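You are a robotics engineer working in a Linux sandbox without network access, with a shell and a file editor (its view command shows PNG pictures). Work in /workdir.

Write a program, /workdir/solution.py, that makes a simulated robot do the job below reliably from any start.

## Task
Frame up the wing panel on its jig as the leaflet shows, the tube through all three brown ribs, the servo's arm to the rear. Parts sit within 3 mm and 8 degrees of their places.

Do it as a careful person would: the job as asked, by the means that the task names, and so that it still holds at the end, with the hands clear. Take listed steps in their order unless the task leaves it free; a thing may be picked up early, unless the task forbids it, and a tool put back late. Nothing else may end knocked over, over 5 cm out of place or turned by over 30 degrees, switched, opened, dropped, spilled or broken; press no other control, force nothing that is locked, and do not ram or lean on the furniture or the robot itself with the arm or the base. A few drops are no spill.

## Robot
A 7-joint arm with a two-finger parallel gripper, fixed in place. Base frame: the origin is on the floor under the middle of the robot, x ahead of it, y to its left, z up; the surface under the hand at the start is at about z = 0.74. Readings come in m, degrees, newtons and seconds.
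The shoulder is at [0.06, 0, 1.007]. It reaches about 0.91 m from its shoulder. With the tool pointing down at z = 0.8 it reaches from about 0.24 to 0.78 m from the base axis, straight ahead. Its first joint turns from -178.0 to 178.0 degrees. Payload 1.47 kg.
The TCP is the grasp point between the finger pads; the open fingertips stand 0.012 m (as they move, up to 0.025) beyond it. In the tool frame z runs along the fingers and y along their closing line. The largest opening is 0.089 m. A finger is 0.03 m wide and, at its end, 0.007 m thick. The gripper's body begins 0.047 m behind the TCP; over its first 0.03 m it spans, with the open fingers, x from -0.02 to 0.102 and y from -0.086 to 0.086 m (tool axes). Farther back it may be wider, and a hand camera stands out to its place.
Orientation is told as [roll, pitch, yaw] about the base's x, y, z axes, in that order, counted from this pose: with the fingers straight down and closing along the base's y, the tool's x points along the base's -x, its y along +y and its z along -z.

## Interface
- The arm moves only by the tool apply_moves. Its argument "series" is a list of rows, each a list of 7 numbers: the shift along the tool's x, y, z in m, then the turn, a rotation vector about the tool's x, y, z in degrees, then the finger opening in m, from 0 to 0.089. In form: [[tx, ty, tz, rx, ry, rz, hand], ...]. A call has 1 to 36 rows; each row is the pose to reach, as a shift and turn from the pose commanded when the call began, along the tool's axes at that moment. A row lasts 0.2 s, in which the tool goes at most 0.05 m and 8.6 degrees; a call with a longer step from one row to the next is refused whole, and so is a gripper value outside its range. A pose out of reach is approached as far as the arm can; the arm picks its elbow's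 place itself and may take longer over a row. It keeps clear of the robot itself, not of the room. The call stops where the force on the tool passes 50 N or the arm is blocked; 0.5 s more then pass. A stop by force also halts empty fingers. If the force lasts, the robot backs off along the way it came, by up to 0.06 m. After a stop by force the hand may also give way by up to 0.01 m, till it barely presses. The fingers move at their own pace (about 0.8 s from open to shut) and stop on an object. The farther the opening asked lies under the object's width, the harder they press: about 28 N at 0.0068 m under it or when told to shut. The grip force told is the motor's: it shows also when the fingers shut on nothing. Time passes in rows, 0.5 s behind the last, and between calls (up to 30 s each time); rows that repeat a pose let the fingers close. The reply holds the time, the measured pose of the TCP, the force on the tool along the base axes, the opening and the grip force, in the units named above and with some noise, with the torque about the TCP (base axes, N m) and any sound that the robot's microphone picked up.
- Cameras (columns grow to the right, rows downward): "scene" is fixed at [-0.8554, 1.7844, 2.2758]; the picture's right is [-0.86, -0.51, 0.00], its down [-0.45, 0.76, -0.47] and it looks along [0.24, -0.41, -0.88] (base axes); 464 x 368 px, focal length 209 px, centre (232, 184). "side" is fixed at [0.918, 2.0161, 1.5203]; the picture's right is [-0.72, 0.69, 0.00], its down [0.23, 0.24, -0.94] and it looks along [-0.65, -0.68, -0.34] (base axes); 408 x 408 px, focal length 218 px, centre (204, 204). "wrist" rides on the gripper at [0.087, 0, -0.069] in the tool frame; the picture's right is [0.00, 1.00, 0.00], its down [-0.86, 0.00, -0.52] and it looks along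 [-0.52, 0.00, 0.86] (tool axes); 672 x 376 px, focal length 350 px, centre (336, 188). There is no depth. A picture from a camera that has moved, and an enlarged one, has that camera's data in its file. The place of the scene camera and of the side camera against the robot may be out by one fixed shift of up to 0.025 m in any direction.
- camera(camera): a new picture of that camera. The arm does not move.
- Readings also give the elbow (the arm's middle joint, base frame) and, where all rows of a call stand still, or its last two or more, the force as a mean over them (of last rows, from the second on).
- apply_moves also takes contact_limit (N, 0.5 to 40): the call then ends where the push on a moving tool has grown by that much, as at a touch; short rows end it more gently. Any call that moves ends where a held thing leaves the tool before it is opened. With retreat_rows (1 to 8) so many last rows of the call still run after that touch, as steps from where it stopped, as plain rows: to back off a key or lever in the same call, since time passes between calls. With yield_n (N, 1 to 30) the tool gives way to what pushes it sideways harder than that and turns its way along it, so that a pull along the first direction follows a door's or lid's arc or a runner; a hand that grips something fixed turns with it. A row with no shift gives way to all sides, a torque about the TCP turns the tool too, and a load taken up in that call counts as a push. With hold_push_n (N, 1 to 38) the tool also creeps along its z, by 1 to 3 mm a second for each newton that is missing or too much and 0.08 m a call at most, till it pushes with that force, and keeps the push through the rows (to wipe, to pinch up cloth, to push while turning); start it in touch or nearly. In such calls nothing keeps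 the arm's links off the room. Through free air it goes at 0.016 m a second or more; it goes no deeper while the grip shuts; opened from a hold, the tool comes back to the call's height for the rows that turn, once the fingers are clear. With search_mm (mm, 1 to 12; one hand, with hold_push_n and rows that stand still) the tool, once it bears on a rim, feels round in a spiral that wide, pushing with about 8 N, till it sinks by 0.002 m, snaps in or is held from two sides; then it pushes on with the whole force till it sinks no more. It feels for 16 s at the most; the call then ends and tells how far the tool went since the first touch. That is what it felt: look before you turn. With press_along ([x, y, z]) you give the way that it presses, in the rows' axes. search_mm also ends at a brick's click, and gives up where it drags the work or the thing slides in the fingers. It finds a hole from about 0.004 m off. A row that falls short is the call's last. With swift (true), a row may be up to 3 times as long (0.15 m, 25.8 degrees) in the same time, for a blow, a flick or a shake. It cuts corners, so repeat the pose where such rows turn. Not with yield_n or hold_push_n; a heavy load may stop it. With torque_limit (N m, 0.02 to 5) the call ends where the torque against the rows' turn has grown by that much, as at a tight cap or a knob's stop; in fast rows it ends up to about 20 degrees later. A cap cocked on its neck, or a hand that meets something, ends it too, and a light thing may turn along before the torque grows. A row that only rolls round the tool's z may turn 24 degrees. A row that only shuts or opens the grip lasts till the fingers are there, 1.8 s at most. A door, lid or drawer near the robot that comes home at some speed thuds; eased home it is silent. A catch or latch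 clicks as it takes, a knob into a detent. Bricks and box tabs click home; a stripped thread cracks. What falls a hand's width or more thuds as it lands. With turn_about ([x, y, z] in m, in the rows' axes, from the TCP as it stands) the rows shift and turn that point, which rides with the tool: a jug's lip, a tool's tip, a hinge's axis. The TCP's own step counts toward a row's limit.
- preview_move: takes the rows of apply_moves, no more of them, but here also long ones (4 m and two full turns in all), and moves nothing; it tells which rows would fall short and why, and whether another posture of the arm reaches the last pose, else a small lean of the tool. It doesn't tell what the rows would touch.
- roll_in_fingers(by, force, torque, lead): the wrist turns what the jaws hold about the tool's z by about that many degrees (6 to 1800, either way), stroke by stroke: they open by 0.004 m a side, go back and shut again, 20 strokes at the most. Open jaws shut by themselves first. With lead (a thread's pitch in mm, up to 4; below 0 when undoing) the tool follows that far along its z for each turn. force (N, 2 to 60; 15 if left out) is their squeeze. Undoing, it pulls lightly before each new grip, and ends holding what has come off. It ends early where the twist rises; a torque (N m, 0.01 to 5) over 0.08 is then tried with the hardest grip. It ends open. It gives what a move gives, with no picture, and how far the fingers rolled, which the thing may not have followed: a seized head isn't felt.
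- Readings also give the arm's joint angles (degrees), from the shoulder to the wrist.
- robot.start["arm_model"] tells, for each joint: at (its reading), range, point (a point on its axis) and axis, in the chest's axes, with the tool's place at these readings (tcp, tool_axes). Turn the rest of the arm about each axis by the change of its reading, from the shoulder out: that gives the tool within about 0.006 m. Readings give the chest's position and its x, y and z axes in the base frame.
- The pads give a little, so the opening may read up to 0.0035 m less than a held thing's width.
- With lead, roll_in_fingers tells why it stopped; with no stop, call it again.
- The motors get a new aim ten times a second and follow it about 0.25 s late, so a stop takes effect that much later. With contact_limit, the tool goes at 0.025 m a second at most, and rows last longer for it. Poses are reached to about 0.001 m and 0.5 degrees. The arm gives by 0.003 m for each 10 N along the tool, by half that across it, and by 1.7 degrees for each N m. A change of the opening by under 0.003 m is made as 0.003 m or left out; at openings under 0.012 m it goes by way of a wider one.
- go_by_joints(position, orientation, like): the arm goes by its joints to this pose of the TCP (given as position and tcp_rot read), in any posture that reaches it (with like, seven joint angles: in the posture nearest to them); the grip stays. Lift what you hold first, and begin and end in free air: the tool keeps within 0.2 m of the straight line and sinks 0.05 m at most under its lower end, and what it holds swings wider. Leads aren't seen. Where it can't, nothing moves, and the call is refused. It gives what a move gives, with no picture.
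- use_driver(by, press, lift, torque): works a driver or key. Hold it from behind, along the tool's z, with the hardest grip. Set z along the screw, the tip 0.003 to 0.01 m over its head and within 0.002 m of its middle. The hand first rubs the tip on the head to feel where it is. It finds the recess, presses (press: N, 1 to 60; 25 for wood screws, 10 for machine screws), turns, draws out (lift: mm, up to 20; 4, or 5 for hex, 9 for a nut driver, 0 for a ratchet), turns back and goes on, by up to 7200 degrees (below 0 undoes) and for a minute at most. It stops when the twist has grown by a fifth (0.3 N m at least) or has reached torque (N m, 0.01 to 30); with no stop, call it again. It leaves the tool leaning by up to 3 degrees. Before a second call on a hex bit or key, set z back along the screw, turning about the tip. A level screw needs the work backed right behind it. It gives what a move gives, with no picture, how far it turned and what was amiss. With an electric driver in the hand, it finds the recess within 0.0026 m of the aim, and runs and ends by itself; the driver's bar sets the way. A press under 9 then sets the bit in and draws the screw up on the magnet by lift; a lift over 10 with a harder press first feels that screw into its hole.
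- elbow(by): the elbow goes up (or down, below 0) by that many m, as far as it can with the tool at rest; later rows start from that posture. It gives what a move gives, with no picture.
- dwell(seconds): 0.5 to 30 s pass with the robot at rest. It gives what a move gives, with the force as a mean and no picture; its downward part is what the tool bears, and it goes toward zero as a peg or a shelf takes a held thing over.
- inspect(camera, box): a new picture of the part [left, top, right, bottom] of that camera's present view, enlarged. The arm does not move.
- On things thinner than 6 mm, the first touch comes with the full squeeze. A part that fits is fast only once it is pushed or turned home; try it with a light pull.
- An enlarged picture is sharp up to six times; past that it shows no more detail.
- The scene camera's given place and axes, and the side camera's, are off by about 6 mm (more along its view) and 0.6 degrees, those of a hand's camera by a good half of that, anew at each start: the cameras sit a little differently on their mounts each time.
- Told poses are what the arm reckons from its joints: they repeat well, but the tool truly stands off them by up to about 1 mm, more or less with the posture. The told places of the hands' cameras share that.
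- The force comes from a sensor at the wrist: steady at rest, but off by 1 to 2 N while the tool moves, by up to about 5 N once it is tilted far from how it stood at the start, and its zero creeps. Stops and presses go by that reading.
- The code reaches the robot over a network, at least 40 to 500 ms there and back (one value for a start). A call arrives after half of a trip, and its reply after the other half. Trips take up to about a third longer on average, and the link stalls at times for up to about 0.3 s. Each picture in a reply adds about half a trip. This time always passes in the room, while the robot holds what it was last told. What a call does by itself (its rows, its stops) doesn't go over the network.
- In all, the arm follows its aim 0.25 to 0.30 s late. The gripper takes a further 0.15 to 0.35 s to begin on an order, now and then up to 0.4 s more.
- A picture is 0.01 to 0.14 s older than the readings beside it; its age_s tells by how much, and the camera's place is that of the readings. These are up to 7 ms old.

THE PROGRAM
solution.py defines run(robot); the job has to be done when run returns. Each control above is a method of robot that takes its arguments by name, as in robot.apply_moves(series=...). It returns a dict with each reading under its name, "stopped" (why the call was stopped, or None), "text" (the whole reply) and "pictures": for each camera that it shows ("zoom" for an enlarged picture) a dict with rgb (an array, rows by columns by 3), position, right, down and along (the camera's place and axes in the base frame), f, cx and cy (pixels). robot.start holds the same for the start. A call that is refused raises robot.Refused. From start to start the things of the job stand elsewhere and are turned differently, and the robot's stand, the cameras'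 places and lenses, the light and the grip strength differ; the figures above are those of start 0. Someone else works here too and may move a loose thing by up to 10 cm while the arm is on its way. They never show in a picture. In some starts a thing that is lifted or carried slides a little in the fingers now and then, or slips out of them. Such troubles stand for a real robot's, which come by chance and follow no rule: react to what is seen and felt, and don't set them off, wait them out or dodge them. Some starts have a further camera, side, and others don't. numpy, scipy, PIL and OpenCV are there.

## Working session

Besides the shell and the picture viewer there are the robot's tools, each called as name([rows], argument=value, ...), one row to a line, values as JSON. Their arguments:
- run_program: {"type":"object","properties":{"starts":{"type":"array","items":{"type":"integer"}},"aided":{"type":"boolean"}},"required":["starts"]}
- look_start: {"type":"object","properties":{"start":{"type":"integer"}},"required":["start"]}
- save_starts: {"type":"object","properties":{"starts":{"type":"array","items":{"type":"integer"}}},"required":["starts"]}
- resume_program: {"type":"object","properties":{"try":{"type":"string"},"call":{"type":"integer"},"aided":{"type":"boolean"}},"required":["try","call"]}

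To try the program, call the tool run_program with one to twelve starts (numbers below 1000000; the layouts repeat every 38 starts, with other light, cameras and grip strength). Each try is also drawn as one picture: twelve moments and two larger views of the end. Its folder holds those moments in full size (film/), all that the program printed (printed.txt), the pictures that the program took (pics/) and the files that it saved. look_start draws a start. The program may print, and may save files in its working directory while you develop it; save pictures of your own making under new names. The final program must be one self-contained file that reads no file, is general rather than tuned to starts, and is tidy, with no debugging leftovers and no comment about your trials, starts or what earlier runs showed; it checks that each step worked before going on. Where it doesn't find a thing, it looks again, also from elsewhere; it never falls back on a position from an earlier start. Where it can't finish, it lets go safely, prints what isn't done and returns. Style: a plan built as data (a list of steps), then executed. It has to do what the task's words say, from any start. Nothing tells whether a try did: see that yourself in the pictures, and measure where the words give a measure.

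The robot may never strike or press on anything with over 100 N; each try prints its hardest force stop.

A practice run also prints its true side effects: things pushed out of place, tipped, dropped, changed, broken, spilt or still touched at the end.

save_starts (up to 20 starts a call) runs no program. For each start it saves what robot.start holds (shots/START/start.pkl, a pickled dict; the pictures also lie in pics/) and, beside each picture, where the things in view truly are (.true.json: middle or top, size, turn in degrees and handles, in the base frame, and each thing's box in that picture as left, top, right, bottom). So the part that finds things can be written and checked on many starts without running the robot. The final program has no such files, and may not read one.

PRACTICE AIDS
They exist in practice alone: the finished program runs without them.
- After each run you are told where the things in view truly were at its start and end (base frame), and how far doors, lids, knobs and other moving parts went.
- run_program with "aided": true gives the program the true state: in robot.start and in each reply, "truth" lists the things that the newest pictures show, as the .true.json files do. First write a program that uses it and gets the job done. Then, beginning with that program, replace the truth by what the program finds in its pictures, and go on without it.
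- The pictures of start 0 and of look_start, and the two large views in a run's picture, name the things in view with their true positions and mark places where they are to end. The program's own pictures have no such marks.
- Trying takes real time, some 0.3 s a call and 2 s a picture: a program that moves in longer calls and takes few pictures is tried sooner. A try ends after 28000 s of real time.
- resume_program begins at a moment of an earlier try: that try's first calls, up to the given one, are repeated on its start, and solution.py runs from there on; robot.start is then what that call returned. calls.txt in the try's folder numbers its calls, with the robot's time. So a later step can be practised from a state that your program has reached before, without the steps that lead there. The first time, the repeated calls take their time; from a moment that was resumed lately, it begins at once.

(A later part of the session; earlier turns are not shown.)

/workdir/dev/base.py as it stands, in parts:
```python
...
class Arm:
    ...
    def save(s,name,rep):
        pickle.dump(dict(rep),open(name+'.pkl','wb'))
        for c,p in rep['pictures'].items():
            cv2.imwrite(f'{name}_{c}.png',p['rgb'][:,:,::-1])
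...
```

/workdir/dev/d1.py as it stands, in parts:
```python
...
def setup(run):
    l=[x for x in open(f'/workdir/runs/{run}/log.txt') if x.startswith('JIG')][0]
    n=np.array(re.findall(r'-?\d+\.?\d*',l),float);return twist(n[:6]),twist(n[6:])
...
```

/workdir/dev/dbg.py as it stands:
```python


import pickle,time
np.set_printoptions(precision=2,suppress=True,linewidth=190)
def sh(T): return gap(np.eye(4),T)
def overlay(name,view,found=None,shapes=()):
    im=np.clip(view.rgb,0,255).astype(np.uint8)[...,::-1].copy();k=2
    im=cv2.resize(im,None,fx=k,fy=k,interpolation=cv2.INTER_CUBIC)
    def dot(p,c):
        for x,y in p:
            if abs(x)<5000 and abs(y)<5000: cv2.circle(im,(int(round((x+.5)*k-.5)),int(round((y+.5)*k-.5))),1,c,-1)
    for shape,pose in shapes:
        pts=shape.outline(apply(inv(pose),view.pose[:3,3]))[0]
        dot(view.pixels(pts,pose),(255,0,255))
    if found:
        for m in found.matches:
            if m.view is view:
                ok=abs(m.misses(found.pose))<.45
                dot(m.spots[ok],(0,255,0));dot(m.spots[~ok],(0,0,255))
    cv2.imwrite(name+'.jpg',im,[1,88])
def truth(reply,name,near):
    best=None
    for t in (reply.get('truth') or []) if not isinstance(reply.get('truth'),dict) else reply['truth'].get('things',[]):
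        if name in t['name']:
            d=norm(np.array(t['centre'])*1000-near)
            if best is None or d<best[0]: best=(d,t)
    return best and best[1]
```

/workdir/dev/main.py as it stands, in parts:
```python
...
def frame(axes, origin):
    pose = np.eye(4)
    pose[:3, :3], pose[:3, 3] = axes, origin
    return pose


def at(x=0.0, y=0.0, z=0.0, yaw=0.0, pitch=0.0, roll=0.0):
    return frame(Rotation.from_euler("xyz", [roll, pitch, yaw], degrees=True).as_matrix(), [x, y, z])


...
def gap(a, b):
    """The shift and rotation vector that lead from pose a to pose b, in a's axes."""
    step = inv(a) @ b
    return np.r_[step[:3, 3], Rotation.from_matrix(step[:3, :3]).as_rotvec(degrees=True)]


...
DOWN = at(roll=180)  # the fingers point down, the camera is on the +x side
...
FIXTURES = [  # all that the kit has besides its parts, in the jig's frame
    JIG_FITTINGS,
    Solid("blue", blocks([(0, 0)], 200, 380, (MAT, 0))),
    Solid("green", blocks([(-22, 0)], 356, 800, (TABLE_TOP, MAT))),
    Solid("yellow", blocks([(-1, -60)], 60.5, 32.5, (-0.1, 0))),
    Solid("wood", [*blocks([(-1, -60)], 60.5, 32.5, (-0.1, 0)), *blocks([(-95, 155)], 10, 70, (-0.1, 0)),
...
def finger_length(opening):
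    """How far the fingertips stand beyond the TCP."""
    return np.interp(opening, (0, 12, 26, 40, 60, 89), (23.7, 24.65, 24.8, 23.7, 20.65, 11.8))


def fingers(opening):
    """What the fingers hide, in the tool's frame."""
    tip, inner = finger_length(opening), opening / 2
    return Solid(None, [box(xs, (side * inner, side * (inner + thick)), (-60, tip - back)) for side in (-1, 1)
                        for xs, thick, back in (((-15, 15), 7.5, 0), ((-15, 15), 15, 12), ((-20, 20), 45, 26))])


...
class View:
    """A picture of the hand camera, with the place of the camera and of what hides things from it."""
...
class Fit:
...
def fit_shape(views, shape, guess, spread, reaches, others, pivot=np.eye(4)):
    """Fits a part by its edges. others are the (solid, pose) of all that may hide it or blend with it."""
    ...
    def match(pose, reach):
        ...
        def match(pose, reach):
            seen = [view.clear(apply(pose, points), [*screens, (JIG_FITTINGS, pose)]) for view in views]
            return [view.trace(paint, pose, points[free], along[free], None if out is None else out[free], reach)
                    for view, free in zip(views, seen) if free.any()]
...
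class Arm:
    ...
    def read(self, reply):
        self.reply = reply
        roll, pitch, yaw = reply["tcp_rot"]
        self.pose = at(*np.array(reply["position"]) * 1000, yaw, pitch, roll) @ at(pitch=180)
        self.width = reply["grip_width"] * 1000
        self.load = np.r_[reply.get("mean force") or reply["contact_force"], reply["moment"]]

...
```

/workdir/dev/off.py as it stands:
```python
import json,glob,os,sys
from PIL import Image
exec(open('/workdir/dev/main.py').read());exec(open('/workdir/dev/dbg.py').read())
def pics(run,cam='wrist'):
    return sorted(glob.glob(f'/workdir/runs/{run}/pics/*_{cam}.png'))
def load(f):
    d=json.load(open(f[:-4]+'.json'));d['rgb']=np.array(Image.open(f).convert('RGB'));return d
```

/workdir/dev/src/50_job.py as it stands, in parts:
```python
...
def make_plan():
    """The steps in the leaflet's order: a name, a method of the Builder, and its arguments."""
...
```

```bash
cd /workdir; cut -c1-170 runs/026_start41/log.txt | head -40; echo ......; awk '/DONE pale rib at -40/{f=1} f' runs/026_start99/log.txt | cut -c1-170 | head -60
```

```text
JIG [668.73 -39.12 761.27   0.01   0.17   0.07] [-1.23  2.92  0.17  0.04 -0.33 -0.01] [0.95 1.   1.06]
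BROWN [array([-109.,  227.]), array([ 56., 301.]), array([-109.,  338.])]
   fit[measure] n16 0.93 643 [-0.06  0.09  1.1   0.03 -0.01 -0.04] 
   AT tall spar t 69 err 226.7 [ -19.94 -225.84  -11.04    0.02    0.01   -0.07] 
   GRASP [-20.   0.   3.] yaw 0 (0, 14)
   fit[take] n17 1.00 465 [0.   0.07 0.01 0.07 0.01 0.  ] 
    tips c [ -40.21 -226.18   -2.52] F [-0.1  -0.3   0.    0.03 -0.01  0.01] w 13.5 
    tips c [ -39.78 -226.04   -9.11] F [ 0.2  -0.3   0.2   0.03  0.04  0.01] w 13.5 
    part   [-17.91 -85.47  36.22] F [-0.3  -0.5   0.2   0.05 -0.04  0.01] w 0.0 stopped in row 15: the held thing left the tool; the command
tall spar: it is not between the fingers
   fit[measure] n21 0.07 30 [ 8.72  1.8  -1.1  13.38  4.53  1.95] 
   fit[search] 0.86 1228 [-23.13 -80.93   4.45  75.94  -2.04 -46.68]
   fit[search] 0.85 1225 [-25.06 -78.88   4.35  75.96  -2.04 -46.68]
   fit[search] 0.54 788 [-21.69 -84.46   1.53  55.38  -1.01 -47.09]
   fit[search] 0.84 1304 [-54.11 -71.07   5.02 -82.07  -2.27 -46.62]
   fit[search] 0.85 1309 [-46.01 -79.65   5.48 -82.    -2.29 -46.62]
   fit[search] 0.90 1226 [ -5.05 -99.98   5.69  77.93  -2.05 -46.69]
   fit[search] 0.86 1234 [-22.55 -81.5    4.57  76.64  -2.04 -46.68]
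   fit[search] 0.94 1340 [-20.56 -83.46   8.81  98.31  -2.25 -46.64]
   fit[search] 0.86 1229 [-22.04 -82.     4.69  77.19  -2.04 -46.68]
   fit[measure] n29 0.74 327 [-0.72  0.36 -0.16  0.47  0.04  0.1 ] 
   AT tall spar t 133 err 88.8 [-20.84 -82.8    9.37  98.7   -2.31 -46.58] 
   fit[measure] n37 0.88 374 [ 1.91  0.27  0.12 -0.28 -0.13 -0.03] 
tall spar: it has fallen over
   fit[measure] n41 0.88 379 [-0.22 -0.29  0.27 -0.42  0.03 -0.03] 
   AT tall spar t 173 err 108.8 [  -4.37 -100.19   10.25   97.98   -2.29  -46.61] 
tall spar: it has fallen over
   fit[measure] n49 0.88 375 [-0.16 -0.43  0.26 -0.2  -0.07 -0.01] 
   AT tall spar t 202 err 108.9 [  -4.31 -100.25    9.94   97.72   -2.24  -46.63] 
tall spar: it has fallen over
   fit[measure] n57 0.88 375 [-0.28  0.84  0.11  1.38 -0.06  0.14] 
   AT tall spar t 230 err 108.6 [  -4.49 -100.01   10.75   99.05   -2.35  -46.69] 
tall spar: it has fallen over
   fit[measure] n65 0.88 374 [-0.07 -0.35  0.34 -0.69  0.03  0.09] 
   AT tall spar t 258 err 108.8 [  -4.32 -100.21   10.38   98.29   -2.39  -46.6 ] 
Could not put in the tall spar: it does not sit in its place.
Not done: put in the tall spar; put in the low spar; put in the pale rib at -160 mm; put in the pale rib at -120 mm; put in the pale rib at -80 mm; put in the pale rib at
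......
DONE pale rib at -40 mm t 469 real 907
   fit[measure] n58 0.93 147 [-0.66  0.35  0.68  0.01 -0.27 -0.02] 
   AT pale rib at 0 mm t 475 err 378.8 [ 55.73 373.92 -11.67   0.02  -0.25  -0.01] 
   GRASP [3. 0. 8.] yaw 0 (6, 14)
   fit[take] n59 0.99 113 [-0.63 -0.12 -0.    0.03 -0.01 -0.03] 
    tips c [ 57.23 375.07   4.05] F [-0.04 -0.18  0.09  0.04  0.02  0.02] w 14.8 
    tips c [ 57.58 375.32  -3.15] F [ 0.16 -0.18  0.29  0.03  0.04  0.  ] w 14.8 
    part   [ 40.22 285.07  40.28] F [ 0.16 -0.28  0.19  0.03  0.03 -0.01] w 0.0 stopped in row 8: the held thing left the tool; the commande
pale rib at 0 mm: it is not between the fingers
   fit[measure] n61 0.17 24 [ 3.51  0.58  3.22  7.84 -1.44  0.82] 
   fit[search] 0.80 264 [ 44.01 313.69 -11.21   0.84  -0.27  -0.32]
   fit[search] 0.80 264 [ 44.   313.7  -11.21   0.84  -0.27  -0.32]
   fit[search] 0.80 264 [ 44.01 313.69 -11.21   0.84  -0.27  -0.32]
   fit[search] 0.80 264 [ 44.01 313.69 -11.21   0.84  -0.26  -0.32]
   fit[search] 0.80 264 [ 44.01 313.7  -11.22   0.84  -0.26  -0.32]
   fit[search] 0.66 219 [ 44.83 313.72 -11.13   1.07   0.03  -0.36]
   fit[search] 0.40 149 [ 27.   314.19  -9.42   2.33  -2.83   0.09]
   fit[measure] n67 0.80 159 [-0.31 -0.24 -0.67 -0.8   0.04  0.01] 
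   AT pale rib at 0 mm t 515 err 317.0 [ 44.45 313.12 -11.55   0.06  -0.21  -0.17] 
   GRASP [-8.  0. 15.] yaw 0 (0, 14)
   fit[take] n68 0.87 138 [-0.51  0.28 -0.    0.03 -0.01 -0.02] 
    tips c [ 35.77 314.36  13.09] F [-0.14  0.02  1.29 -0.01  0.04 -0.01] w 14.8 stopped in row 5: the force on the tool changed by as much a
pale rib at 0 mm: the fingers met something on the way down
   fit[measure] n70 0.80 158 [-0.62  0.56  0.22 -0.14  0.04 -0.13] 
   AT pale rib at 0 mm t 528 err 316.7 [ 44.8  312.75 -11.28  -0.09  -0.14  -0.28] 
   GRASP [-8.  0. 15.] yaw 0 (0, 14)
   fit[take] n71 0.91 145 [-0.43 -0.1  -0.    0.04 -0.01 -0.02] 
    tips c [ 35.33 315.18  12.69] F [-1.14 -0.18  4.99 -0.04  0.07 -0.04] w 14.8 
    tips c [ 35.77 314.95  12.99] F [-0.34 -0.08  1.39  0.    0.04 -0.01] w 14.8 stopped in row 4: the force on the tool changed by as much a
pale rib at 0 mm: the fingers met something on the way down
   fit[measure] n73 0.79 155 [-1.16  0.86 -0.39  0.07  0.   -0.04] 
   AT pale rib at 0 mm t 543 err 317.0 [ 44.58 313.09 -11.33  -0.02  -0.11  -0.24] 
   GRASP [-8.  0. 15.] yaw 0 (0, 14)
   fit[take] n74 0.90 145 [-0.52 -0.09 -0.    0.01 -0.01 -0.01] 
    tips c [ 35.37 314.88  12.69] F [-0.14  0.02  1.79 -0.01  0.05 -0.02] w 14.8 stopped in row 5: the force on the tool changed by as much a
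pale rib at 0 mm: the fingers met something on the way down
   fit[measure] n76 0.78 154 [-0.72  0.54 -0.12  0.22  0.09 -0.1 ] 
   AT pale rib at 0 mm t 555 err 316.9 [ 44.9  312.92 -11.4    0.18   0.02  -0.32] 
   GRASP [-8.  0. 15.] yaw 0 (0, 14)
   fit[take] n77 0.84 118 [-0.05  0.01 -0.01  0.02 -0.01  0.04] 
    tips c [ 36.21 313.72  12.79] F [ 0.16 -0.28  1.39  0.04  0.05 -0.01] w 14.8 stopped in row 5: the force on the tool changed by as much a
pale rib at 0 mm: the fingers met something on the way down
   fit[measure] n79 0.82 162 [-1.32  0.81 -0.95 -0.07 -0.06 -0.02] 
   AT pale rib at 0 mm t 568 err 317.4 [ 44.15 313.5  -11.63   0.15  -0.01  -0.06] 
Could not put in the pale rib at 0 mm: it does not sit in its place.
Not done: put in the pale rib at 0 mm; put in the pale rib at 40 mm; put in the brown rib at 80 mm; put in the brown rib at 120 mm; put in the brown rib at 160 mm; put in
```

```bash
cd /workdir; sed -n 9,75p runs/026_start8/log.txt | cut -c1-130; grep -c . runs/026_start8/log.txt; grep -n "DONE" runs/026_start8/log.txt; sed -n 40,60p runs/026_start8/calls.txt | cut -c1-200
```

```text
   fit[sight] n18 0.95 163 [-0.   -0.92 -0.    0.    0.   -0.2 ] 
   jig[sight] 0.98 394 [-0.12  0.15 -0.27 -0.01 -0.01  0.01]
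    part c [-36.58   0.42  14.11] F [-0.12  0.12  0.26 -0.04  0.01 -0.02] w 2.8 
    part c [-36.31   0.47  11.38] F [-0.63  0.03  0.79  0.04  0.03 -0.05] w 3.2 
    part   [-36.17   0.32   9.84] F [ 0.19 -0.36  0.69  0.08 -0.03 -0.01] w 3.2 
    part   [-36.07   0.57   9.08] F [-0.71 -0.06  3.19  0.04  0.    0.  ] w 3.2 
    part   [-35.97   0.57   9.08] F [-2.07  0.29  5.91  0.02  0.04  0.  ] w 3.2 
    part   [-35.87   0.47   8.98] F [-1.51  0.63  7.09  0.01  0.02 -0.01] w 3.2 
    part   [-35.77   0.42   9.01] F [-2.29  0.83  8.96  0.    0.04 -0.02] w 3.2 
    part   [-36.32   0.32   9.01] F [ 0.79  0.16  1.84  0.01 -0.05  0.  ] w 3.2 
   SINK 9.3
    part   [-36.39   0.22   9.01] F [ 0.35  1.4   3.62  0.01 -0.04 -0.03] w 3.2 
    part   [-36.38  -0.28   9.11] F [-0.6   2.72  5.47 -0.03 -0.01 -0.03] w 3.2 
    part   [-36.33  -0.23   9.08] F [-0.54  3.84  4.58 -0.04 -0.01 -0.06] w 3.2 
    part   [-36.28  -0.28   8.94] F [-0.45  5.32  6.06  0.01 -0.02 -0.09] w 3.2 
    part   [-36.25  -0.48   9.04] F [-0.02  5.75  4.38  0.06 -0.02 -0.09] w 3.2 
    part   [-36.2   -0.53   9.01] F [-0.43  7.27  4.75  0.05  0.   -0.12] w 3.2 
    part   [-36.41  -0.54   8.83] F [ 0.44  8.66  4.33  0.11 -0.04 -0.14] w 3.2 
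    part   [-36.47  -0.54   8.83] F [ 0.18  7.78  5.73  0.11 -0.04 -0.11] w 3.2 
    part   [-36.55  -0.54   8.83] F [ 0.19  6.14  4.17  0.17  0.   -0.09] w 3.2 
    part   [-36.5   -0.63   8.9 ] F [ 0.23  4.01  5.18  0.14 -0.02 -0.05] w 3.2 
    part   [-36.48  -0.63   8.91] F [-0.68  2.62  5.7   0.09  0.   -0.02] w 3.2 
    part   [-36.48  -0.58   8.94] F [ 0.49  1.2   3.55  0.11 -0.05 -0.01] w 3.2 
    part   [-36.44  -0.63   8.88] F [ 0.14  0.22  4.98  0.05 -0.03  0.02] w 2.8 
    part   [-36.54  -0.58   8.91] F [ 0.64 -0.89  4.64  0.03 -0.05  0.04] w 2.8 
    part   [-36.47  -0.42   8.95] F [ 0.25 -2.1   4.73 -0.01 -0.02  0.06] w 2.8 
    part   [-36.57  -0.22   8.65] F [ 0.05 -2.92  4.82 -0.01 -0.01  0.07] w 2.8 
    part   [-36.61  -0.27   8.68] F [ 0.58 -4.47  4.39 -0.02 -0.04  0.1 ] w 2.8 
    part   [-36.61   0.28   8.72] F [ 0.73 -4.95  4.21 -0.1  -0.03  0.08] w 2.8 
    part   [-36.55   1.03   8.96] F [ 0.11 -6.29  4.37 -0.13 -0.03  0.09] w 2.8 
    part   [-36.55   1.03   8.96] F [-0.04 -6.85  4.49 -0.11 -0.01  0.1 ] w 3.2 
    part   [-36.45   1.09   8.99] F [-0.3  -7.77  5.9  -0.16 -0.01  0.12] w 3.2 
    part   [-36.74   1.39   8.86] F [  1.28 -10.04   3.38  -0.26  -0.04   0.14] w 3.2 
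    part   [-36.45   1.64   8.43] F [-1.09 -8.77  5.9  -0.24  0.01  0.13] w 3.2 
    part   [-36.19   1.69   8.4 ] F [-3.34 -6.86  6.35 -0.21  0.09  0.13] w 3.2 
    part   [-36.09   1.69   8.4 ] F [-3.18 -6.8   6.29 -0.19  0.08  0.13] w 3.2 
    part   [-35.8    1.69   8.4 ] F [-3.49 -5.71  5.18 -0.21  0.09  0.11] w 3.2 
    part   [-35.5    1.68   8.23] F [-6.13 -3.67  6.53 -0.16  0.15  0.08] w 3.2 
    part   [-35.35   1.78   8.23] F [-6.08 -2.65  5.05 -0.18  0.18  0.07] w 3.2 
    part   [-35.31   1.78   8.23] F [-5.45 -1.35  4.9  -0.18  0.14  0.04] w 3.2 
    part   [-35.21   1.83   8.2 ] F [-7.73 -0.23  5.83 -0.11  0.21  0.02] w 3.2 
    part   [-35.26   1.78   8.16] F [-6.91  1.08  5.66 -0.11  0.17  0.01] w 3.2 
    part   [-35.16   1.73   8.13] F [-9.33  2.11  6.62 -0.05  0.24 -0.03] w 3.2 
    part   [-35.06   1.53   8.13] F [-9.28  3.15  5.28 -0.06  0.23 -0.03] w 3.2 
    part   [-35.07   1.17   7.99] F [-8.12  4.4   4.86 -0.05  0.2  -0.05] w 3.2 
    part   [-34.97   0.92   7.86] F [-10.24   5.56   5.84   0.01   0.27  -0.07] w 3.2 
    part   [-35.02   0.92   7.86] F [-8.8   5.82  5.29  0.03  0.22 -0.08] w 3.2 
    part   [-35.18   0.87   7.92] F [-4.08  5.64  1.84  0.06  0.11 -0.1 ] w 3.2 
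    part   [-35.18   0.87   7.81] F [-3.14  6.05  4.27  0.05  0.09 -0.11] w 3.2 
    part   [-35.18   0.97   7.91] F [-0.37  4.85  3.03  0.09  0.04 -0.09] w 3.2 
    part   [-35.39   0.67   7.9 ] F [ 0.35  4.99  4.14  0.07  0.02 -0.09] w 3.2 
    part   [-35.55   0.67   7.81] F [ 0.61  5.14  4.03  0.09  0.01 -0.08] w 3.2 
    part   [-36.2   -0.03   7.7 ] F [ 1.44  4.47  3.3   0.1  -0.03 -0.06] w 3.2 
    part   [-36.36  -0.03   7.7 ] F [ 3.89  4.    3.44  0.11 -0.08 -0.06] w 3.2 
    part   [-37.16   0.17   8.  ] F [ 5.4   2.99  4.15  0.12 -0.13 -0.06] w 3.2 
    part   [-37.56   0.12   8.03] F [ 5.79  2.88  4.08  0.13 -0.14 -0.04] w 3.2 
    part   [-37.71  -0.08   7.73] F [ 6.85  1.74  3.52  0.11 -0.19 -0.02] w 3.2 
    part   [-37.92  -0.13   7.77] F [ 8.25  0.99  4.35  0.08 -0.22 -0.01] w 3.2 
    part   [-37.8   -0.13   7.67] F [ 4.54  0.85  7.45  0.07 -0.11  0.01] w 3.2 
    part   [-37.6   -0.13   7.57] F [ 3.05  1.08  9.63  0.05 -0.09  0.  ] w 3.2 
    part   [-37.7   -0.18   7.71] F [ 6.37  0.3   2.25  0.04 -0.18  0.  ] w 3.2 
   SINK 7.9
    part   [-37.81  -0.18   7.71] F [ 6.07  1.49  2.29  0.01 -0.17 -0.02] w 3.2 
    part   [-37.71  -0.18   7.71] F [ 3.54  3.19  6.29 -0.02 -0.1  -0.03] w 3.2 
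    part   [-37.66  -0.18   7.54] F [ 3.07  5.27  5.45  0.02 -0.08 -0.08] w 3.2 
    part   [-37.57  -0.14   7.5 ] F [ 2.33  6.63  5.83  0.06 -0.07 -0.1 ] w 3.2 
    part   [-37.47  -0.19   7.37] F [ 1.63  7.95  6.25  0.11 -0.04 -0.12] w 3.2 
1572
412:DONE tall spar t 581 real 1503
450:DONE low spar t 656 real 1659
604:DONE pale rib at -160 mm t 870 real 2366
1013:DONE pale rib at -120 mm t 1443 real 4065
40 50.0 s camera
41 51.5 s apply_moves
42 51.6 s camera
43 53.4 s apply_moves
44 54.7 s apply_moves
45 56.2 s apply_moves
46 56.3 s camera
47 58.0 s apply_moves
48 59.7 s apply_moves
49 60.9 s apply_moves
50 62.1 s dwell
51 63.5 s apply_moves
52 64.8 s apply_moves
53 67.6 s apply_moves
54 71.1 s apply_moves
55 72.2 s dwell
56 72.4 s camera
57 73.5 s apply_moves
58 75.8 s apply_moves
59 77.1 s apply_moves
60 78.3 s apply_moves
```

```bash
cd /workdir; sed -n 604,1013p runs/026_start8/log.txt | grep -n -v "part  " | cut -c1-170 | head -60; sed -n 612,640p runs/026_start8/log.txt | cut -c1-120; ls runs/026_start8/*.jpg | head -30
```

```text
1:DONE pale rib at -160 mm t 870 real 2366
2:   fit[measure] n40 0.93 149 [-1.64  0.33  0.7  -0.11 -0.25  0.07] 
3:   AT pale rib at -120 mm t 875 err 399.0 [-108.49  264.87  -10.59   -0.11   -0.23   -0.17] 
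4:   GRASP [-8.  0.  8.] yaw 0 (0, 14)
5:   fit[take] n41 0.91 96 [ 0.78  0.27 -0.01 -0.02 -0.01  0.08] 
6:    tips c [-118.38  264.47    2.15] F [ 0.3   0.11  0.23 -0.02  0.04  0.01] w 14.8 
7:    tips c [-117.39  265.47   -3.95] F [ 0.3   0.11  0.03 -0.02  0.05  0.01] w 14.8 
8:   fit[sight] n42 1.00 50 [ 0.   -0.81 -0.   -0.    0.    0.15] 
9:   jig[sight] 0.98 339 [-0.92  0.09 -0.52  0.12 -0.06  0.11]
10:    part c [  -5.04 -119.58   19.17] F [ 0.11  0.01 -0.02  0.    0.    0.  ] w 3.2 
11:    part c [  -4.94 -120.56   16.27] F [ 0.03 -0.04 -0.11 -0.02 -0.01  0.  ] w 3.2 
23:   SINK 5.6
66:   SINK 3.7
152:   SINK 2.4
153:   fit[measure] n44 0.92 132 [ 0.14 -0.93  5.51  0.77  3.46  0.09] 
154:   AT pale rib at -120 mm t 1081 err 5.1 [  -4.12 -120.29    5.04    0.85    3.45    0.09] [-0.12 -0.29  5.04  0.85  3.45  0.06]
155:   GRASP [3. 0. 8.] yaw 0 (0, 14)
156:   fit[take] n45 0.79 77 [ 0.43  0.38 -0.01 -0.02 -0.01 -0.  ] 
157:    tips c [   0.18 -120.13   17.47] F [ 0.25 -0.16 -0.15  0.04  0.04  0.  ] w 14.8 
158:    tips c [  -0.77 -120.7    12.37] F [ 0.25 -0.06 -0.05  0.03  0.05 -0.01] w 14.8 
159:   fit[sight] n46 0.67 36 [ 0.   -0.41 -0.   -0.    0.   -1.2 ] 
160:   jig[sight] 0.04 14 [ 1.43 -0.49 -0.12 -0.   -0.   -0.13]
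161:    part c [  -2.95 -117.85   17.86] F [ 0.21  8.8  -1.52  0.33 -0.07 -0.36] w 3.2 
162:    part c [  -2.71 -119.64   17.07] F [-0.36 11.56 -1.74  0.43 -0.12 -0.4 ] w 3.6 
168:   SINK 13.3
189:   SINK 6.6
271:pale rib at -120 mm: it does not go into its place
272:    part c [  -4.55 -121.11   15.5 ] F [-1.34 -0.3   2.69  0.14  0.02  0.04] w 3.2 stopped in row 9: the force on the tool changed by as much a
277:   SINK 9.6
278:   fit[measure] n48 0.82 127 [ 0.56 -1.62 -4.    0.68 -0.35  0.61] 
279:   AT pale rib at -120 mm t 1255 err 5.4 [  -4.12 -119.52    5.36    2.55    3.54    0.85] [-0.12  0.48  5.36  2.52  3.56  0.77]
280:   GRASP [3. 0. 8.] yaw 0 (0, 14)
281:   fit[take] n49 0.78 106 [ 0.2   0.2  -0.01 -0.   -0.01  0.03] 
282:    tips c [  -0.59 -121.64   25.17] F [-1.24 -0.2   4.79  0.14  0.03  0.38] w 14.8 
283:    tips c [  -0.65 -122.52   17.78] F [-1.24 -0.1   4.79  0.12  0.04  0.39] w 14.8 
284:   fit[sight] n50 0.74 37 [ 0.   -0.71 -0.   -0.    0.   -0.32] 
285:   jig[sight] 0.06 23 [ 1.69 -0.43  0.56  0.    0.01 -0.04]
286:    part c [  -2.48 -118.68   19.91] F [-1.55  9.3  -1.2   0.36 -0.07  0.21] w 3.2 
287:    part c [  -2.5  -120.86   17.28] F [-1.85  8.81 -1.31  0.34  0.05  0.25] w 3.2 
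296:   SINK 12.4
373:pale rib at -120 mm: it does not go into its place
374:    part c [  -3.21 -120.63   16.63] F [ 0.94 -0.96  0.03 -0.01 -0.04 -0.04] w 2.8 stopped in row 9: the force on the tool changed by as much a
382:   SINK 8.5
383:   fit[measure] n52 0.87 129 [-1.23 -0.68 -0.58  0.25  1.83  0.21] 
384:   AT pale rib at -120 mm t 1401 err 7.4 [  -3.88 -119.68    7.38    3.68    5.41    1.43] [0.12 0.32 7.38 3.61 5.46 1.26]
385:   GRASP [3. 0. 8.] yaw 0 (0, 14)
386:   fit[take] n53 0.90 116 [ 0.3  -0.04 -0.01  0.02 -0.01 -0.  ] 
387:    tips c [   0.21 -121.28   25.14] F [-0.06  0.14  0.33 -0.02 -0.01  0.  ] w 14.8 
388:    tips c [  -1.1  -120.48   20.94] F [-0.06  0.04  0.13  0.   -0.02  0.  ] w 14.8 
389:   fit[sight] n54 0.93 43 [-0.   -0.8   0.   -0.   -0.    0.02] 
390:   jig[sight] 0.78 274 [-0.65 -1.31  3.93 -0.45 -0.16 -0.3 ]
391:    part c [  -4.71 -120.74   24.18] F [-0.11 -0.09 -0.06  0.01 -0.04  0.  ] w 3.2 
392:    part c [  -5.71 -121.14   22.28] F [-0.15 -0.02 -0.1   0.   -0.03  0.  ] w 3.2 
407:   SINK 2.2
408:   fit[measure] n56 0.84 118 [-0.23  0.23  1.35  0.59 -0.44 -0.33] 
409:   AT pale rib at -120 mm t 1443 err 0.9 [  -4.4  -119.64    0.75    0.94   -0.47   -0.43] [-0.4   0.36  0.75  0.94 -0.47 -0.43]
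410:DONE pale rib at -120 mm t 1443 real 4065
   jig[sight] 0.98 339 [-0.92  0.09 -0.52  0.12 -0.06  0.11]
    part c [  -5.04 -119.58   19.17] F [ 0.11  0.01 -0.02  0.    0.    0.  ] w 3.2 
    part c [  -4.94 -120.56   16.27] F [ 0.03 -0.04 -0.11 -0.02 -0.01  0.  ] w 3.2 
    part   [  -4.36 -119.85   12.98] F [-0.72 -0.18  1.1  -0.01  0.04  0.  ] w 3.2 
    part   [  -4.56 -120.01   12.18] F [-0.43 -0.03  0.31  0.01  0.03  0.  ] w 3.2 
    part   [  -4.86 -120.11    9.88] F [-0.41  0.1   0.27  0.01  0.04  0.  ] w 3.2 
    part   [  -4.92 -120.2     8.37] F [-0.54 -0.05  1.04 -0.02  0.08  0.  ] w 3.2 
    part   [  -4.92 -120.2     8.07] F [-1.34  0.45  3.72 -0.01  0.16  0.  ] w 3.2 
    part   [  -4.88 -120.3     7.85] F [-1.96  0.77  5.26  0.01  0.21 -0.01] w 3.2 
    part   [  -4.82 -120.3     6.97] F [-2.03  1.    5.95  0.01  0.23 -0.02] w 3.2 
    part   [  -4.71 -120.26    6.6 ] F [-1.09  0.26  7.11 -0.02  0.18  0.01] w 3.2 
    part   [  -4.61 -120.15    6.5 ] F [-1.3   0.3   7.53 -0.02  0.18  0.03] w 3.2 
    part   [  -4.01 -119.93    4.79] F [-2.27  0.86  9.49  0.01  0.17  0.07] w 3.2 
    part   [  -4.46 -119.56    5.01] F [ 2.72 -0.74  1.05 -0.02  0.03 -0.02] w 3.2 
   SINK 5.6
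    part   [  -4.41 -119.6     4.89] F [-0.69  0.4   3.8   0.02  0.06 -0.02] w 3.2 
    part   [  -4.47 -119.6     4.88] F [-3.07  0.8   4.89  0.04  0.02 -0.01] w 3.2 
    part   [  -3.92 -119.79    4.76] F [-5.58  2.34  7.62  0.08  0.1   0.04] w 3.2 
    part   [  -3.98 -119.79    4.75] F [-6.03  2.56  6.49  0.09  0.08  0.02] w 3.2 
    part   [  -3.95 -119.89    4.61] F [-9.21  2.76  6.37  0.09  0.16  0.01] w 3.2 
    part   [  -3.89 -119.85    4.72] F [-3.84  0.74  3.07  0.03  0.2   0.03] w 3.2 
    part   [  -3.94 -119.8     4.74] F [-2.14  0.51  3.58  0.03  0.17  0.04] w 3.2 
    part   [  -3.82 -119.89    4.77] F [-0.69  0.79  4.42  0.04  0.17  0.  ] w 3.2 
    part   [  -3.97 -119.89    4.78] F [1.33 0.68 3.78 0.02 0.11 0.  ] w 3.2 
    part   [  -4.01 -119.88    4.89] F [3.4  0.37 2.76 0.02 0.09 0.  ] w 3.2 
    part   [  -4.5  -119.85    4.92] F [ 3.66 -0.2   3.57  0.01  0.07 -0.02] w 3.2 
    part   [  -4.6  -119.85    4.92] F [ 4.04 -0.19  4.48  0.03  0.08 -0.01] w 3.2 
    part   [  -4.79 -120.      4.95] F [ 5.54 -0.31  3.8   0.02  0.05  0.  ] w 3.2 
    part   [  -4.72 -119.76    4.69] F [ 8.58 -0.49  3.99 -0.01 -0.03 -0.05] w 3.2 
runs/026_start8/v068_sight_0.jpg
runs/026_start8/v071_take_0.jpg
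runs/026_start8/v072_sight_0.jpg
runs/026_start8/v074_measure_0.jpg
runs/026_start8/v074_measure_1.jpg
runs/026_start8/v075_take_0.jpg
runs/026_start8/v076_sight_0.jpg
```

```bash
cd /workdir/dev; cat > f1.py <<'E'
exec(open('d1.py').read().split("if __name__")[0])
def nums(s): return [float(x) for x in re.findall(r'-?\d+\.?\d*',s)]
PARTS={a[0].name:a[0] for _,_,a in make_plan() if a}
def seat_of(run):
    d=load(pics(run)[0]);v=View(d,np.ones(3),np.eye(4))
    return at(87,0,-69)@frame(np.transpose([[0,1,0],[-.857,0,-.515],[-.515,0,.857]]),0)
def sights(run):
    J,M=setup(run);fs=pics(run);bal=None
    for l in open(f'/workdir/runs/{run}/log.txt'):
        if l.startswith('JIG'): bal=np.array(nums(l)[-3:])
        m=re.match(r'   AT (.*) t ',l)
        if m: part=PARTS[m[1]]
        if 'GRASP' in l: g=nums(l)
        if 'fit[sight]' in l:
            n=int(nums(l)[0]);v=View(load(fs[n]),bal,M);v.tool=v.told@inv(SEAT);v.screens=[(fingers(part.width),v.tool)]
            hold=at(*g[:3],g[3]);lean=g[4]
            hand=at(z=15*abs(np.sin(np.radians(lean))),pitch=-lean)@DOWN@at(z=-finger_length(part.width))
            yield part,v,inv(hold@hand),n,J
        if 'SINK' in l: yield None,nums(l)[0],None,None,None
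import pickle
st=pickle.load(open(sorted(glob.glob('/workdir/shots/*/start.pkl'))[0],'rb'))
r,p,y=st['tcp_rot'];SEAT=inv(at(*np.array(st['position'])*1000,y,p,r)@at(pitch=180))@View(st['pictures']['wrist'],np.ones(3),np.eye(4)).told
if __name__=='__main__':
  for run in sys.argv[1:]:
    print('\n==',run,end='')
    for part,v,held,n,J in sights(run):
        if part is None: print(' S',v,end='');continue
        out=[]
        for z in (0,-4,-8):
            g=v.tool@held
            f=fit_shape([v],part.shape,g@at(z=z),(.3,.7,2,.01,.01,.5),(2,1,.7),[(x,J) for x in FIXTURES],part.holds[0])
            out.append(f'{gap(g,f.pose)[2]:5.1f} x{gap(g,f.pose)[0]:4.1f} {f.share:.2f}/{f.count}')
        print(f'\n{part.name[:20]:20} n{n}',' | '.join(out),end='')
E
python3 f1.py 026_start8 026_start9 026_start78
```

```text
== 026_start8
tall spar            n18  -2.8 x 0.0 0.98/170 |  -4.5 x 0.0 0.98/171 |  -5.9 x 0.0 0.98/171 S 9.3 S 7.9 S 6.6 S 5.0 S 3.8 S 2.4
low spar             n28   0.8 x 0.0 0.15/34 |  -3.5 x 0.0 0.16/35 |  -6.8 x 0.0 0.17/39 S 4.9 S 0.7
pale rib at -160 mm  n36  -2.2 x 0.3 0.75/15 |  -3.9 x 0.1 0.80/16 |  -5.5 x-0.2 0.85/17 S 4.5 S 3.1
pale rib at -120 mm  n42  -0.5 x 0.0 0.11/7 |  -0.8 x-0.0 0.12/8 |  -7.9 x-0.0 0.09/6 S 5.6 S 3.7 S 2.4
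pale rib at -120 mm  n46  -0.0 x 0.0 0.68/27 |  -4.1 x-0.0 0.64/25 | -10.8 x 0.2 0.72/28 S 13.3 S 6.6 S 9.6
pale rib at -120 mm  n50   0.0 x 0.0 0.00/0 |  -4.0 x 0.0 0.00/0 |  -8.0 x 0.0 0.00/0 S 12.4 S 8.5
pale rib at -120 mm  n54   0.0 x-0.0 0.00/0 |  -4.0 x-0.0 0.00/0 |  -8.0 x-0.0 0.00/0 S 2.2
pale rib at -80 mm   n60   0.0 x 0.1 0.89/55 |  -2.8 x 0.1 0.86/54 |  -6.0 x 0.1 0.87/55 S 6.2 S -3.6
pale rib at -80 mm   n64   0.0 x 0.0 0.00/0 |  -4.0 x-0.0 0.00/0 |  -8.0 x-0.0 0.00/0 S 11.2 S 10.4 S 5.3 S 4.1 S 2.8 S 1.6
pale rib at -80 mm   n68  -0.0 x 0.0 0.90/46 |  -3.0 x 0.1 0.90/47 |  -6.2 x 0.1 0.87/47 S 3.2
pale rib at -80 mm   n72  -1.8 x-0.1 0.69/33 |  -6.1 x-0.1 0.78/39 | -10.3 x-0.1 0.94/49 S 13.6 S 8.1 S 2.2
pale rib at -80 mm   n76  -5.2 x 0.2 0.10/6 |  -5.3 x 0.1 0.11/7 |  -8.0 x 0.0 0.00/0 S 8.8 S 4.0
== 026_start9
tall spar            n18   1.8 x 0.0 1.00/180 |   0.5 x 0.1 1.00/178 |  -0.9 x 0.1 1.00/178 S 9.3 S 4.0 S -0.3
low spar             n28   2.7 x 0.0 1.00/238 |   1.7 x 0.1 1.00/238 |   0.5 x 0.1 1.00/238 S 4.7 S 0.0
pale rib at -160 mm  n36   2.1 x-0.0 0.97/66 |   0.6 x-0.2 1.00/69 |  -1.3 x-0.4 1.00/69 S 0.5
pale rib at -120 mm  n42   1.3 x 0.1 0.96/67 |  -0.3 x-0.1 0.97/69 |  -0.4 x-0.1 0.97/69 S 0.2
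pale rib at -80 mm   n48   3.3 x-0.4 0.85/23 |  -1.2 x-0.3 0.72/18 |  -7.2 x 0.0 0.50/13 S 0.2
pale rib at -40 mm   n54   1.2 x 0.1 0.96/68 |  -0.2 x-0.1 0.97/67 |  -2.0 x-0.3 0.97/67 S -0.2
pale rib at 0 mm     n60   1.2 x 0.2 0.97/68 |  -0.3 x-0.0 0.94/67 |  -2.0 x-0.2 0.94/67 S -0.3
pale rib at 40 mm    n66   0.3 x 0.3 0.96/68 |  -1.3 x 0.1 0.92/67 |  -3.1 x-0.1 0.94/67 S 0.3
brown rib at 80 mm   n72   1.5 x-0.1 1.00/68 |  -0.0 x-0.3 1.00/69 |  -0.8 x-0.4 1.00/70 S 0.8
brown rib at 120 mm  n78   2.3 x-0.3 1.00/68 |   0.6 x-0.4 1.00/68 |  -5.1 x 0.1 0.86/62 S 0.6
brown rib at 160 mm  n84   0.8 x 0.0 1.00/48 |  -0.4 x-0.2 1.00/50 |  -0.4 x-0.2 1.00/50 S 0.5
tube                 n91  -1.9 x-0.2 1.00/60 |  -2.0 x-0.3 1.00/60 |  -6.6 x 0.0 0.89/55
servo mount          n102   1.0 x 0.8 0.87/78 |  -0.4 x 0.2 0.51/48 |  -6.7 x 1.0 0.21/23 S -1.3 S -0.4 S 3.0
servo                n126   1.0 x-0.1 0.94/33 |   0.0 x-0.1 0.67/24 |  -8.2 x-0.0 0.35/16 S 8.2 S 8.4 S -0.3
trailing edge        n134  -1.6 x 0.0 0.99/67 |  -1.7 x 0.0 0.99/66 |  -1.8 x-0.0 0.99/66 S 9.0 S 1.2
leading edge         n144  -0.9 x 0.0 0.70/45 |  -1.5 x-0.0 0.69/45 |  -2.0 x-0.0 0.70/45 S 14.9 S 0.2
top spar             n154   0.3 x 0.0 0.83/52 |  -0.5 x 0.0 0.77/50 |  -1.6 x 0.0 0.76/50 S 0.3
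== 026_start78
tall spar            n18   0.6 x-0.1 1.00/168 |  -1.0 x 0.0 1.00/168 |  -2.4 x 0.0 1.00/167 S 4.3 S 0.1
low spar             n28   1.4 x-0.1 1.00/191 |   0.4 x-0.1 0.99/191 |  -1.0 x-0.1 1.00/192 S 4.3 S 0.2
pale rib at -160 mm  n36   0.7 x 0.3 0.94/62 |  -2.9 x 0.5 0.94/62 |  -5.9 x 0.4 0.97/65 S 1.1
pale rib at -120 mm  n42   1.2 x 0.4 0.92/59 |  -2.4 x 0.5 0.97/63 |  -4.9 x 0.3 0.97/64 S 0.2
pale rib at -80 mm   n48  -2.1 x 0.5 0.95/20 |  -4.8 x 0.3 0.95/20 |  -7.3 x 0.1 1.00/20 S 0.4
pale rib at -40 mm   n54   1.0 x 0.3 0.91/52 |  -3.9 x 0.5 0.98/57 |  -6.6 x 0.3 0.97/56 S -1.7
pale rib at 0 mm     n60   0.7 x 0.3 1.00/57 |  -3.5 x 0.5 0.97/57 |  -6.4 x 0.4 0.98/58 S -0.8
pale rib at 40 mm    n66   0.7 x 0.6 0.95/61 |  -1.9 x 0.4 0.95/62 |  -5.4 x 0.4 0.91/60 S -0.4
brown rib at 80 mm   n72  -0.2 x 0.4 0.95/62 |  -3.4 x 0.5 1.00/65 |  -5.6 x 0.4 1.00/66 S 0.3
brown rib at 120 mm  n78  -1.7 x 0.5 1.00/65 |  -3.7 x 0.3 1.00/65 |  -5.5 x 0.1 1.00/66 S 1.4
brown rib at 160 mm  n84  -1.1 x 0.3 1.00/44 |  -4.4 x 0.4 0.94/44 |  -8.2 x 0.5 1.00/47 S 0.7
tube                 n91  -0.3 x-0.2 1.00/57 |  -0.4 x-0.3 1.00/57 |  -5.4 x-0.0 0.88/51
servo mount          n102  -1.0 x-0.7 0.59/59 |  -2.7 x-1.6 0.74/75 |  -8.1 x 0.8 0.35/37 S 0.4
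servo                n112  -2.2 x 0.4 0.73/30 |  -2.3 x 0.3 0.78/31 |  -3.2 x 0.2 0.71/29 S -0.1
trailing edge        n120  -0.5 x-0.0 1.00/67 |  -0.5 x-0.0 1.00/67 |  -0.6 x-0.0 1.00/67 S 1.2
leading edge         n130   0.8 x 0.0 0.85/51 |   0.3 x-0.0 0.85/51 |  -0.4 x-0.0 0.84/51 S 0.8
top spar             n140  -0.7 x-0.0 0.80/48 |  -1.6 x-0.0 0.83/50 |  -2.9 x-0.0 0.77/47 S 0.3
```

```bash
cd /workdir/dev; python3 - <<'E'
import glob
from PIL import Image
fs=sorted(glob.glob('/workdir/runs/026_start8/pics/*_wrist.png'))
ims=[Image.open(fs[n]).convert('RGB') for n in (42,43,44,46)]
W=Image.new('RGB',(1344,752))
for i,im in enumerate(ims): W.paste(im,((i%2)*672,(i//2)*376))
W.save('/tmp/a.png')
E
```

```text
(no output)
```

View /tmp/a.png

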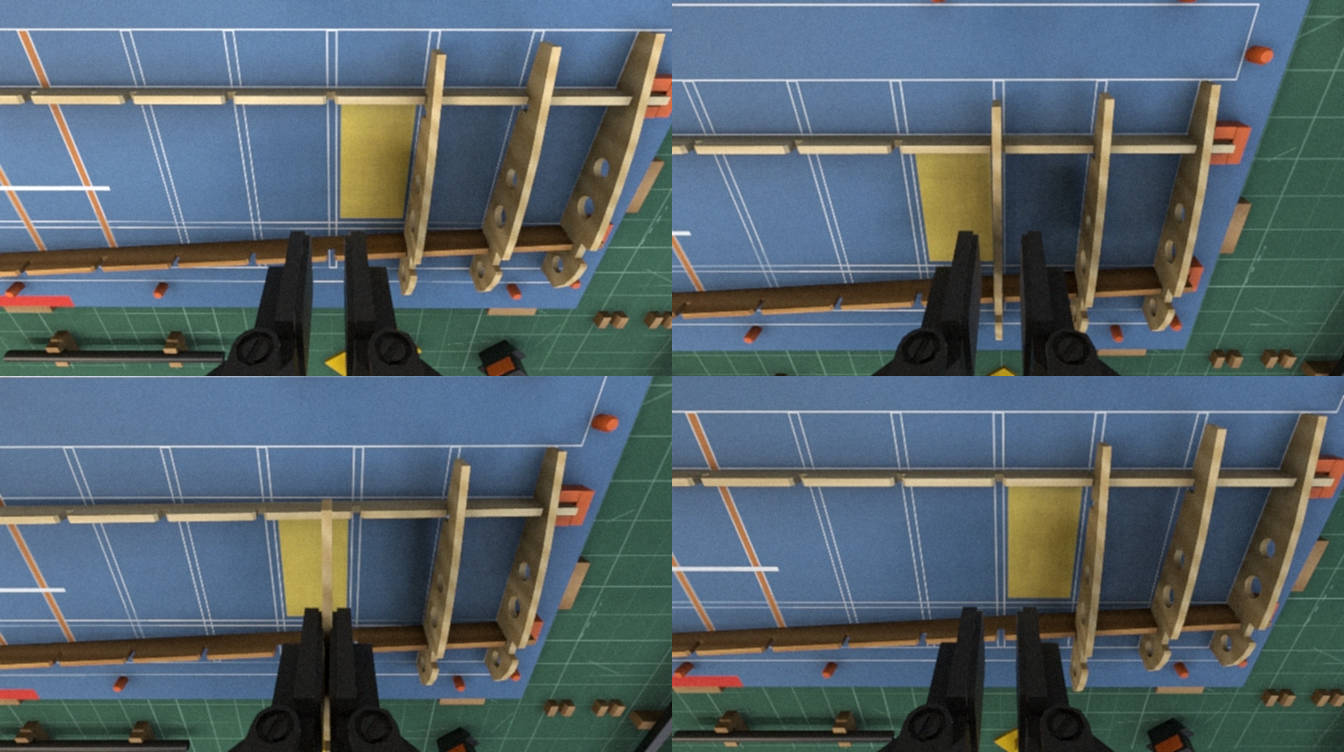

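```bash
cd /workdir/dev; sed -i "s|return sorted(glob.glob(f'/workdir/runs/{run}/pics/\*_{cam}.png'))|return sorted(glob.glob(f'/workdir/runs/{run}/pics/*_{cam}.png'),key=lambda f:int(os.path.basename(f).split('_')[0]))|" off.py; python3 f1.py 026_start8; cat > four.py <<'E'
import glob,os,sys
from PIL import Image
fs=sorted(glob.glob(f'/workdir/runs/{sys.argv[1]}/pics/*_wrist.png'),key=lambda f:int(os.path.basename(f).split('_')[0]))
ims=[Image.open(fs[int(n)]).convert('RGB') for n in sys.argv[2:]]
W=Image.new('RGB',(1344,376*((len(ims)+1)//2)))
for i,im in enumerate(ims): W.paste(im,((i%2)*672,(i//2)*376))
W.save('/tmp/a.png')
E
python3 four.py 026_start8 42 43 44 46
```

```text
== 026_start8
tall spar            n18  -2.8 x 0.0 0.98/170 |  -4.5 x 0.0 0.98/171 |  -5.9 x 0.0 0.98/171 S 9.3 S 7.9 S 6.6 S 5.0 S 3.8 S 2.4
low spar             n28   1.5 x-0.1 0.98/210 |   0.2 x-0.0 0.99/212 |  -1.2 x 0.0 1.00/215 S 4.9 S 0.7
pale rib at -160 mm  n36  -1.9 x 0.0 0.93/57 |  -4.1 x 0.3 0.92/58 |  -8.0 x 0.3 0.95/61 S 4.5 S 3.1
pale rib at -120 mm  n42  -2.0 x 0.4 1.00/61 |  -3.6 x 0.2 1.00/61 |  -5.1 x 0.0 0.97/59 S 5.6 S 3.7 S 2.4
pale rib at -120 mm  n46   1.5 x-0.0 0.84/48 |  -4.8 x 0.2 0.69/41 |  -9.0 x 0.2 0.70/42 S 13.3 S 6.6 S 9.6
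pale rib at -120 mm  n50   3.5 x-0.2 0.83/45 |  -5.8 x 0.3 0.69/40 |  -7.0 x 0.1 0.67/38 S 12.4 S 8.5
pale rib at -120 mm  n54  -2.6 x 0.4 0.94/49 |  -3.6 x 0.1 0.94/49 |  -4.5 x-0.1 0.98/51 S 2.2
pale rib at -80 mm   n60  -3.6 x 0.5 0.81/17 |  -5.8 x 0.3 0.85/17 |  -7.4 x 0.1 0.90/19 S 6.2 S -3.6
pale rib at -80 mm   n64  -2.2 x 0.3 0.75/15 |  -3.9 x 0.1 0.80/16 |  -5.5 x-0.2 0.85/17 S 11.2 S 10.4 S 5.3 S 4.1 S 2.8 S 1.6
pale rib at -80 mm   n68   0.0 x 0.0 0.00/0 |  -4.0 x-0.0 0.00/0 |  -8.0 x 0.0 0.00/0 S 3.2
pale rib at -80 mm   n72  -0.0 x-0.0 0.00/0 |  -4.0 x-0.0 0.00/0 |  -8.0 x-0.0 0.00/0 S 13.6 S 8.1 S 2.2
pale rib at -80 mm   n76   0.0 x 0.0 0.00/0 |  -4.0 x 0.0 0.00/0 |  -8.0 x 0.0 0.00/0 S 8.8 S 4.0
```

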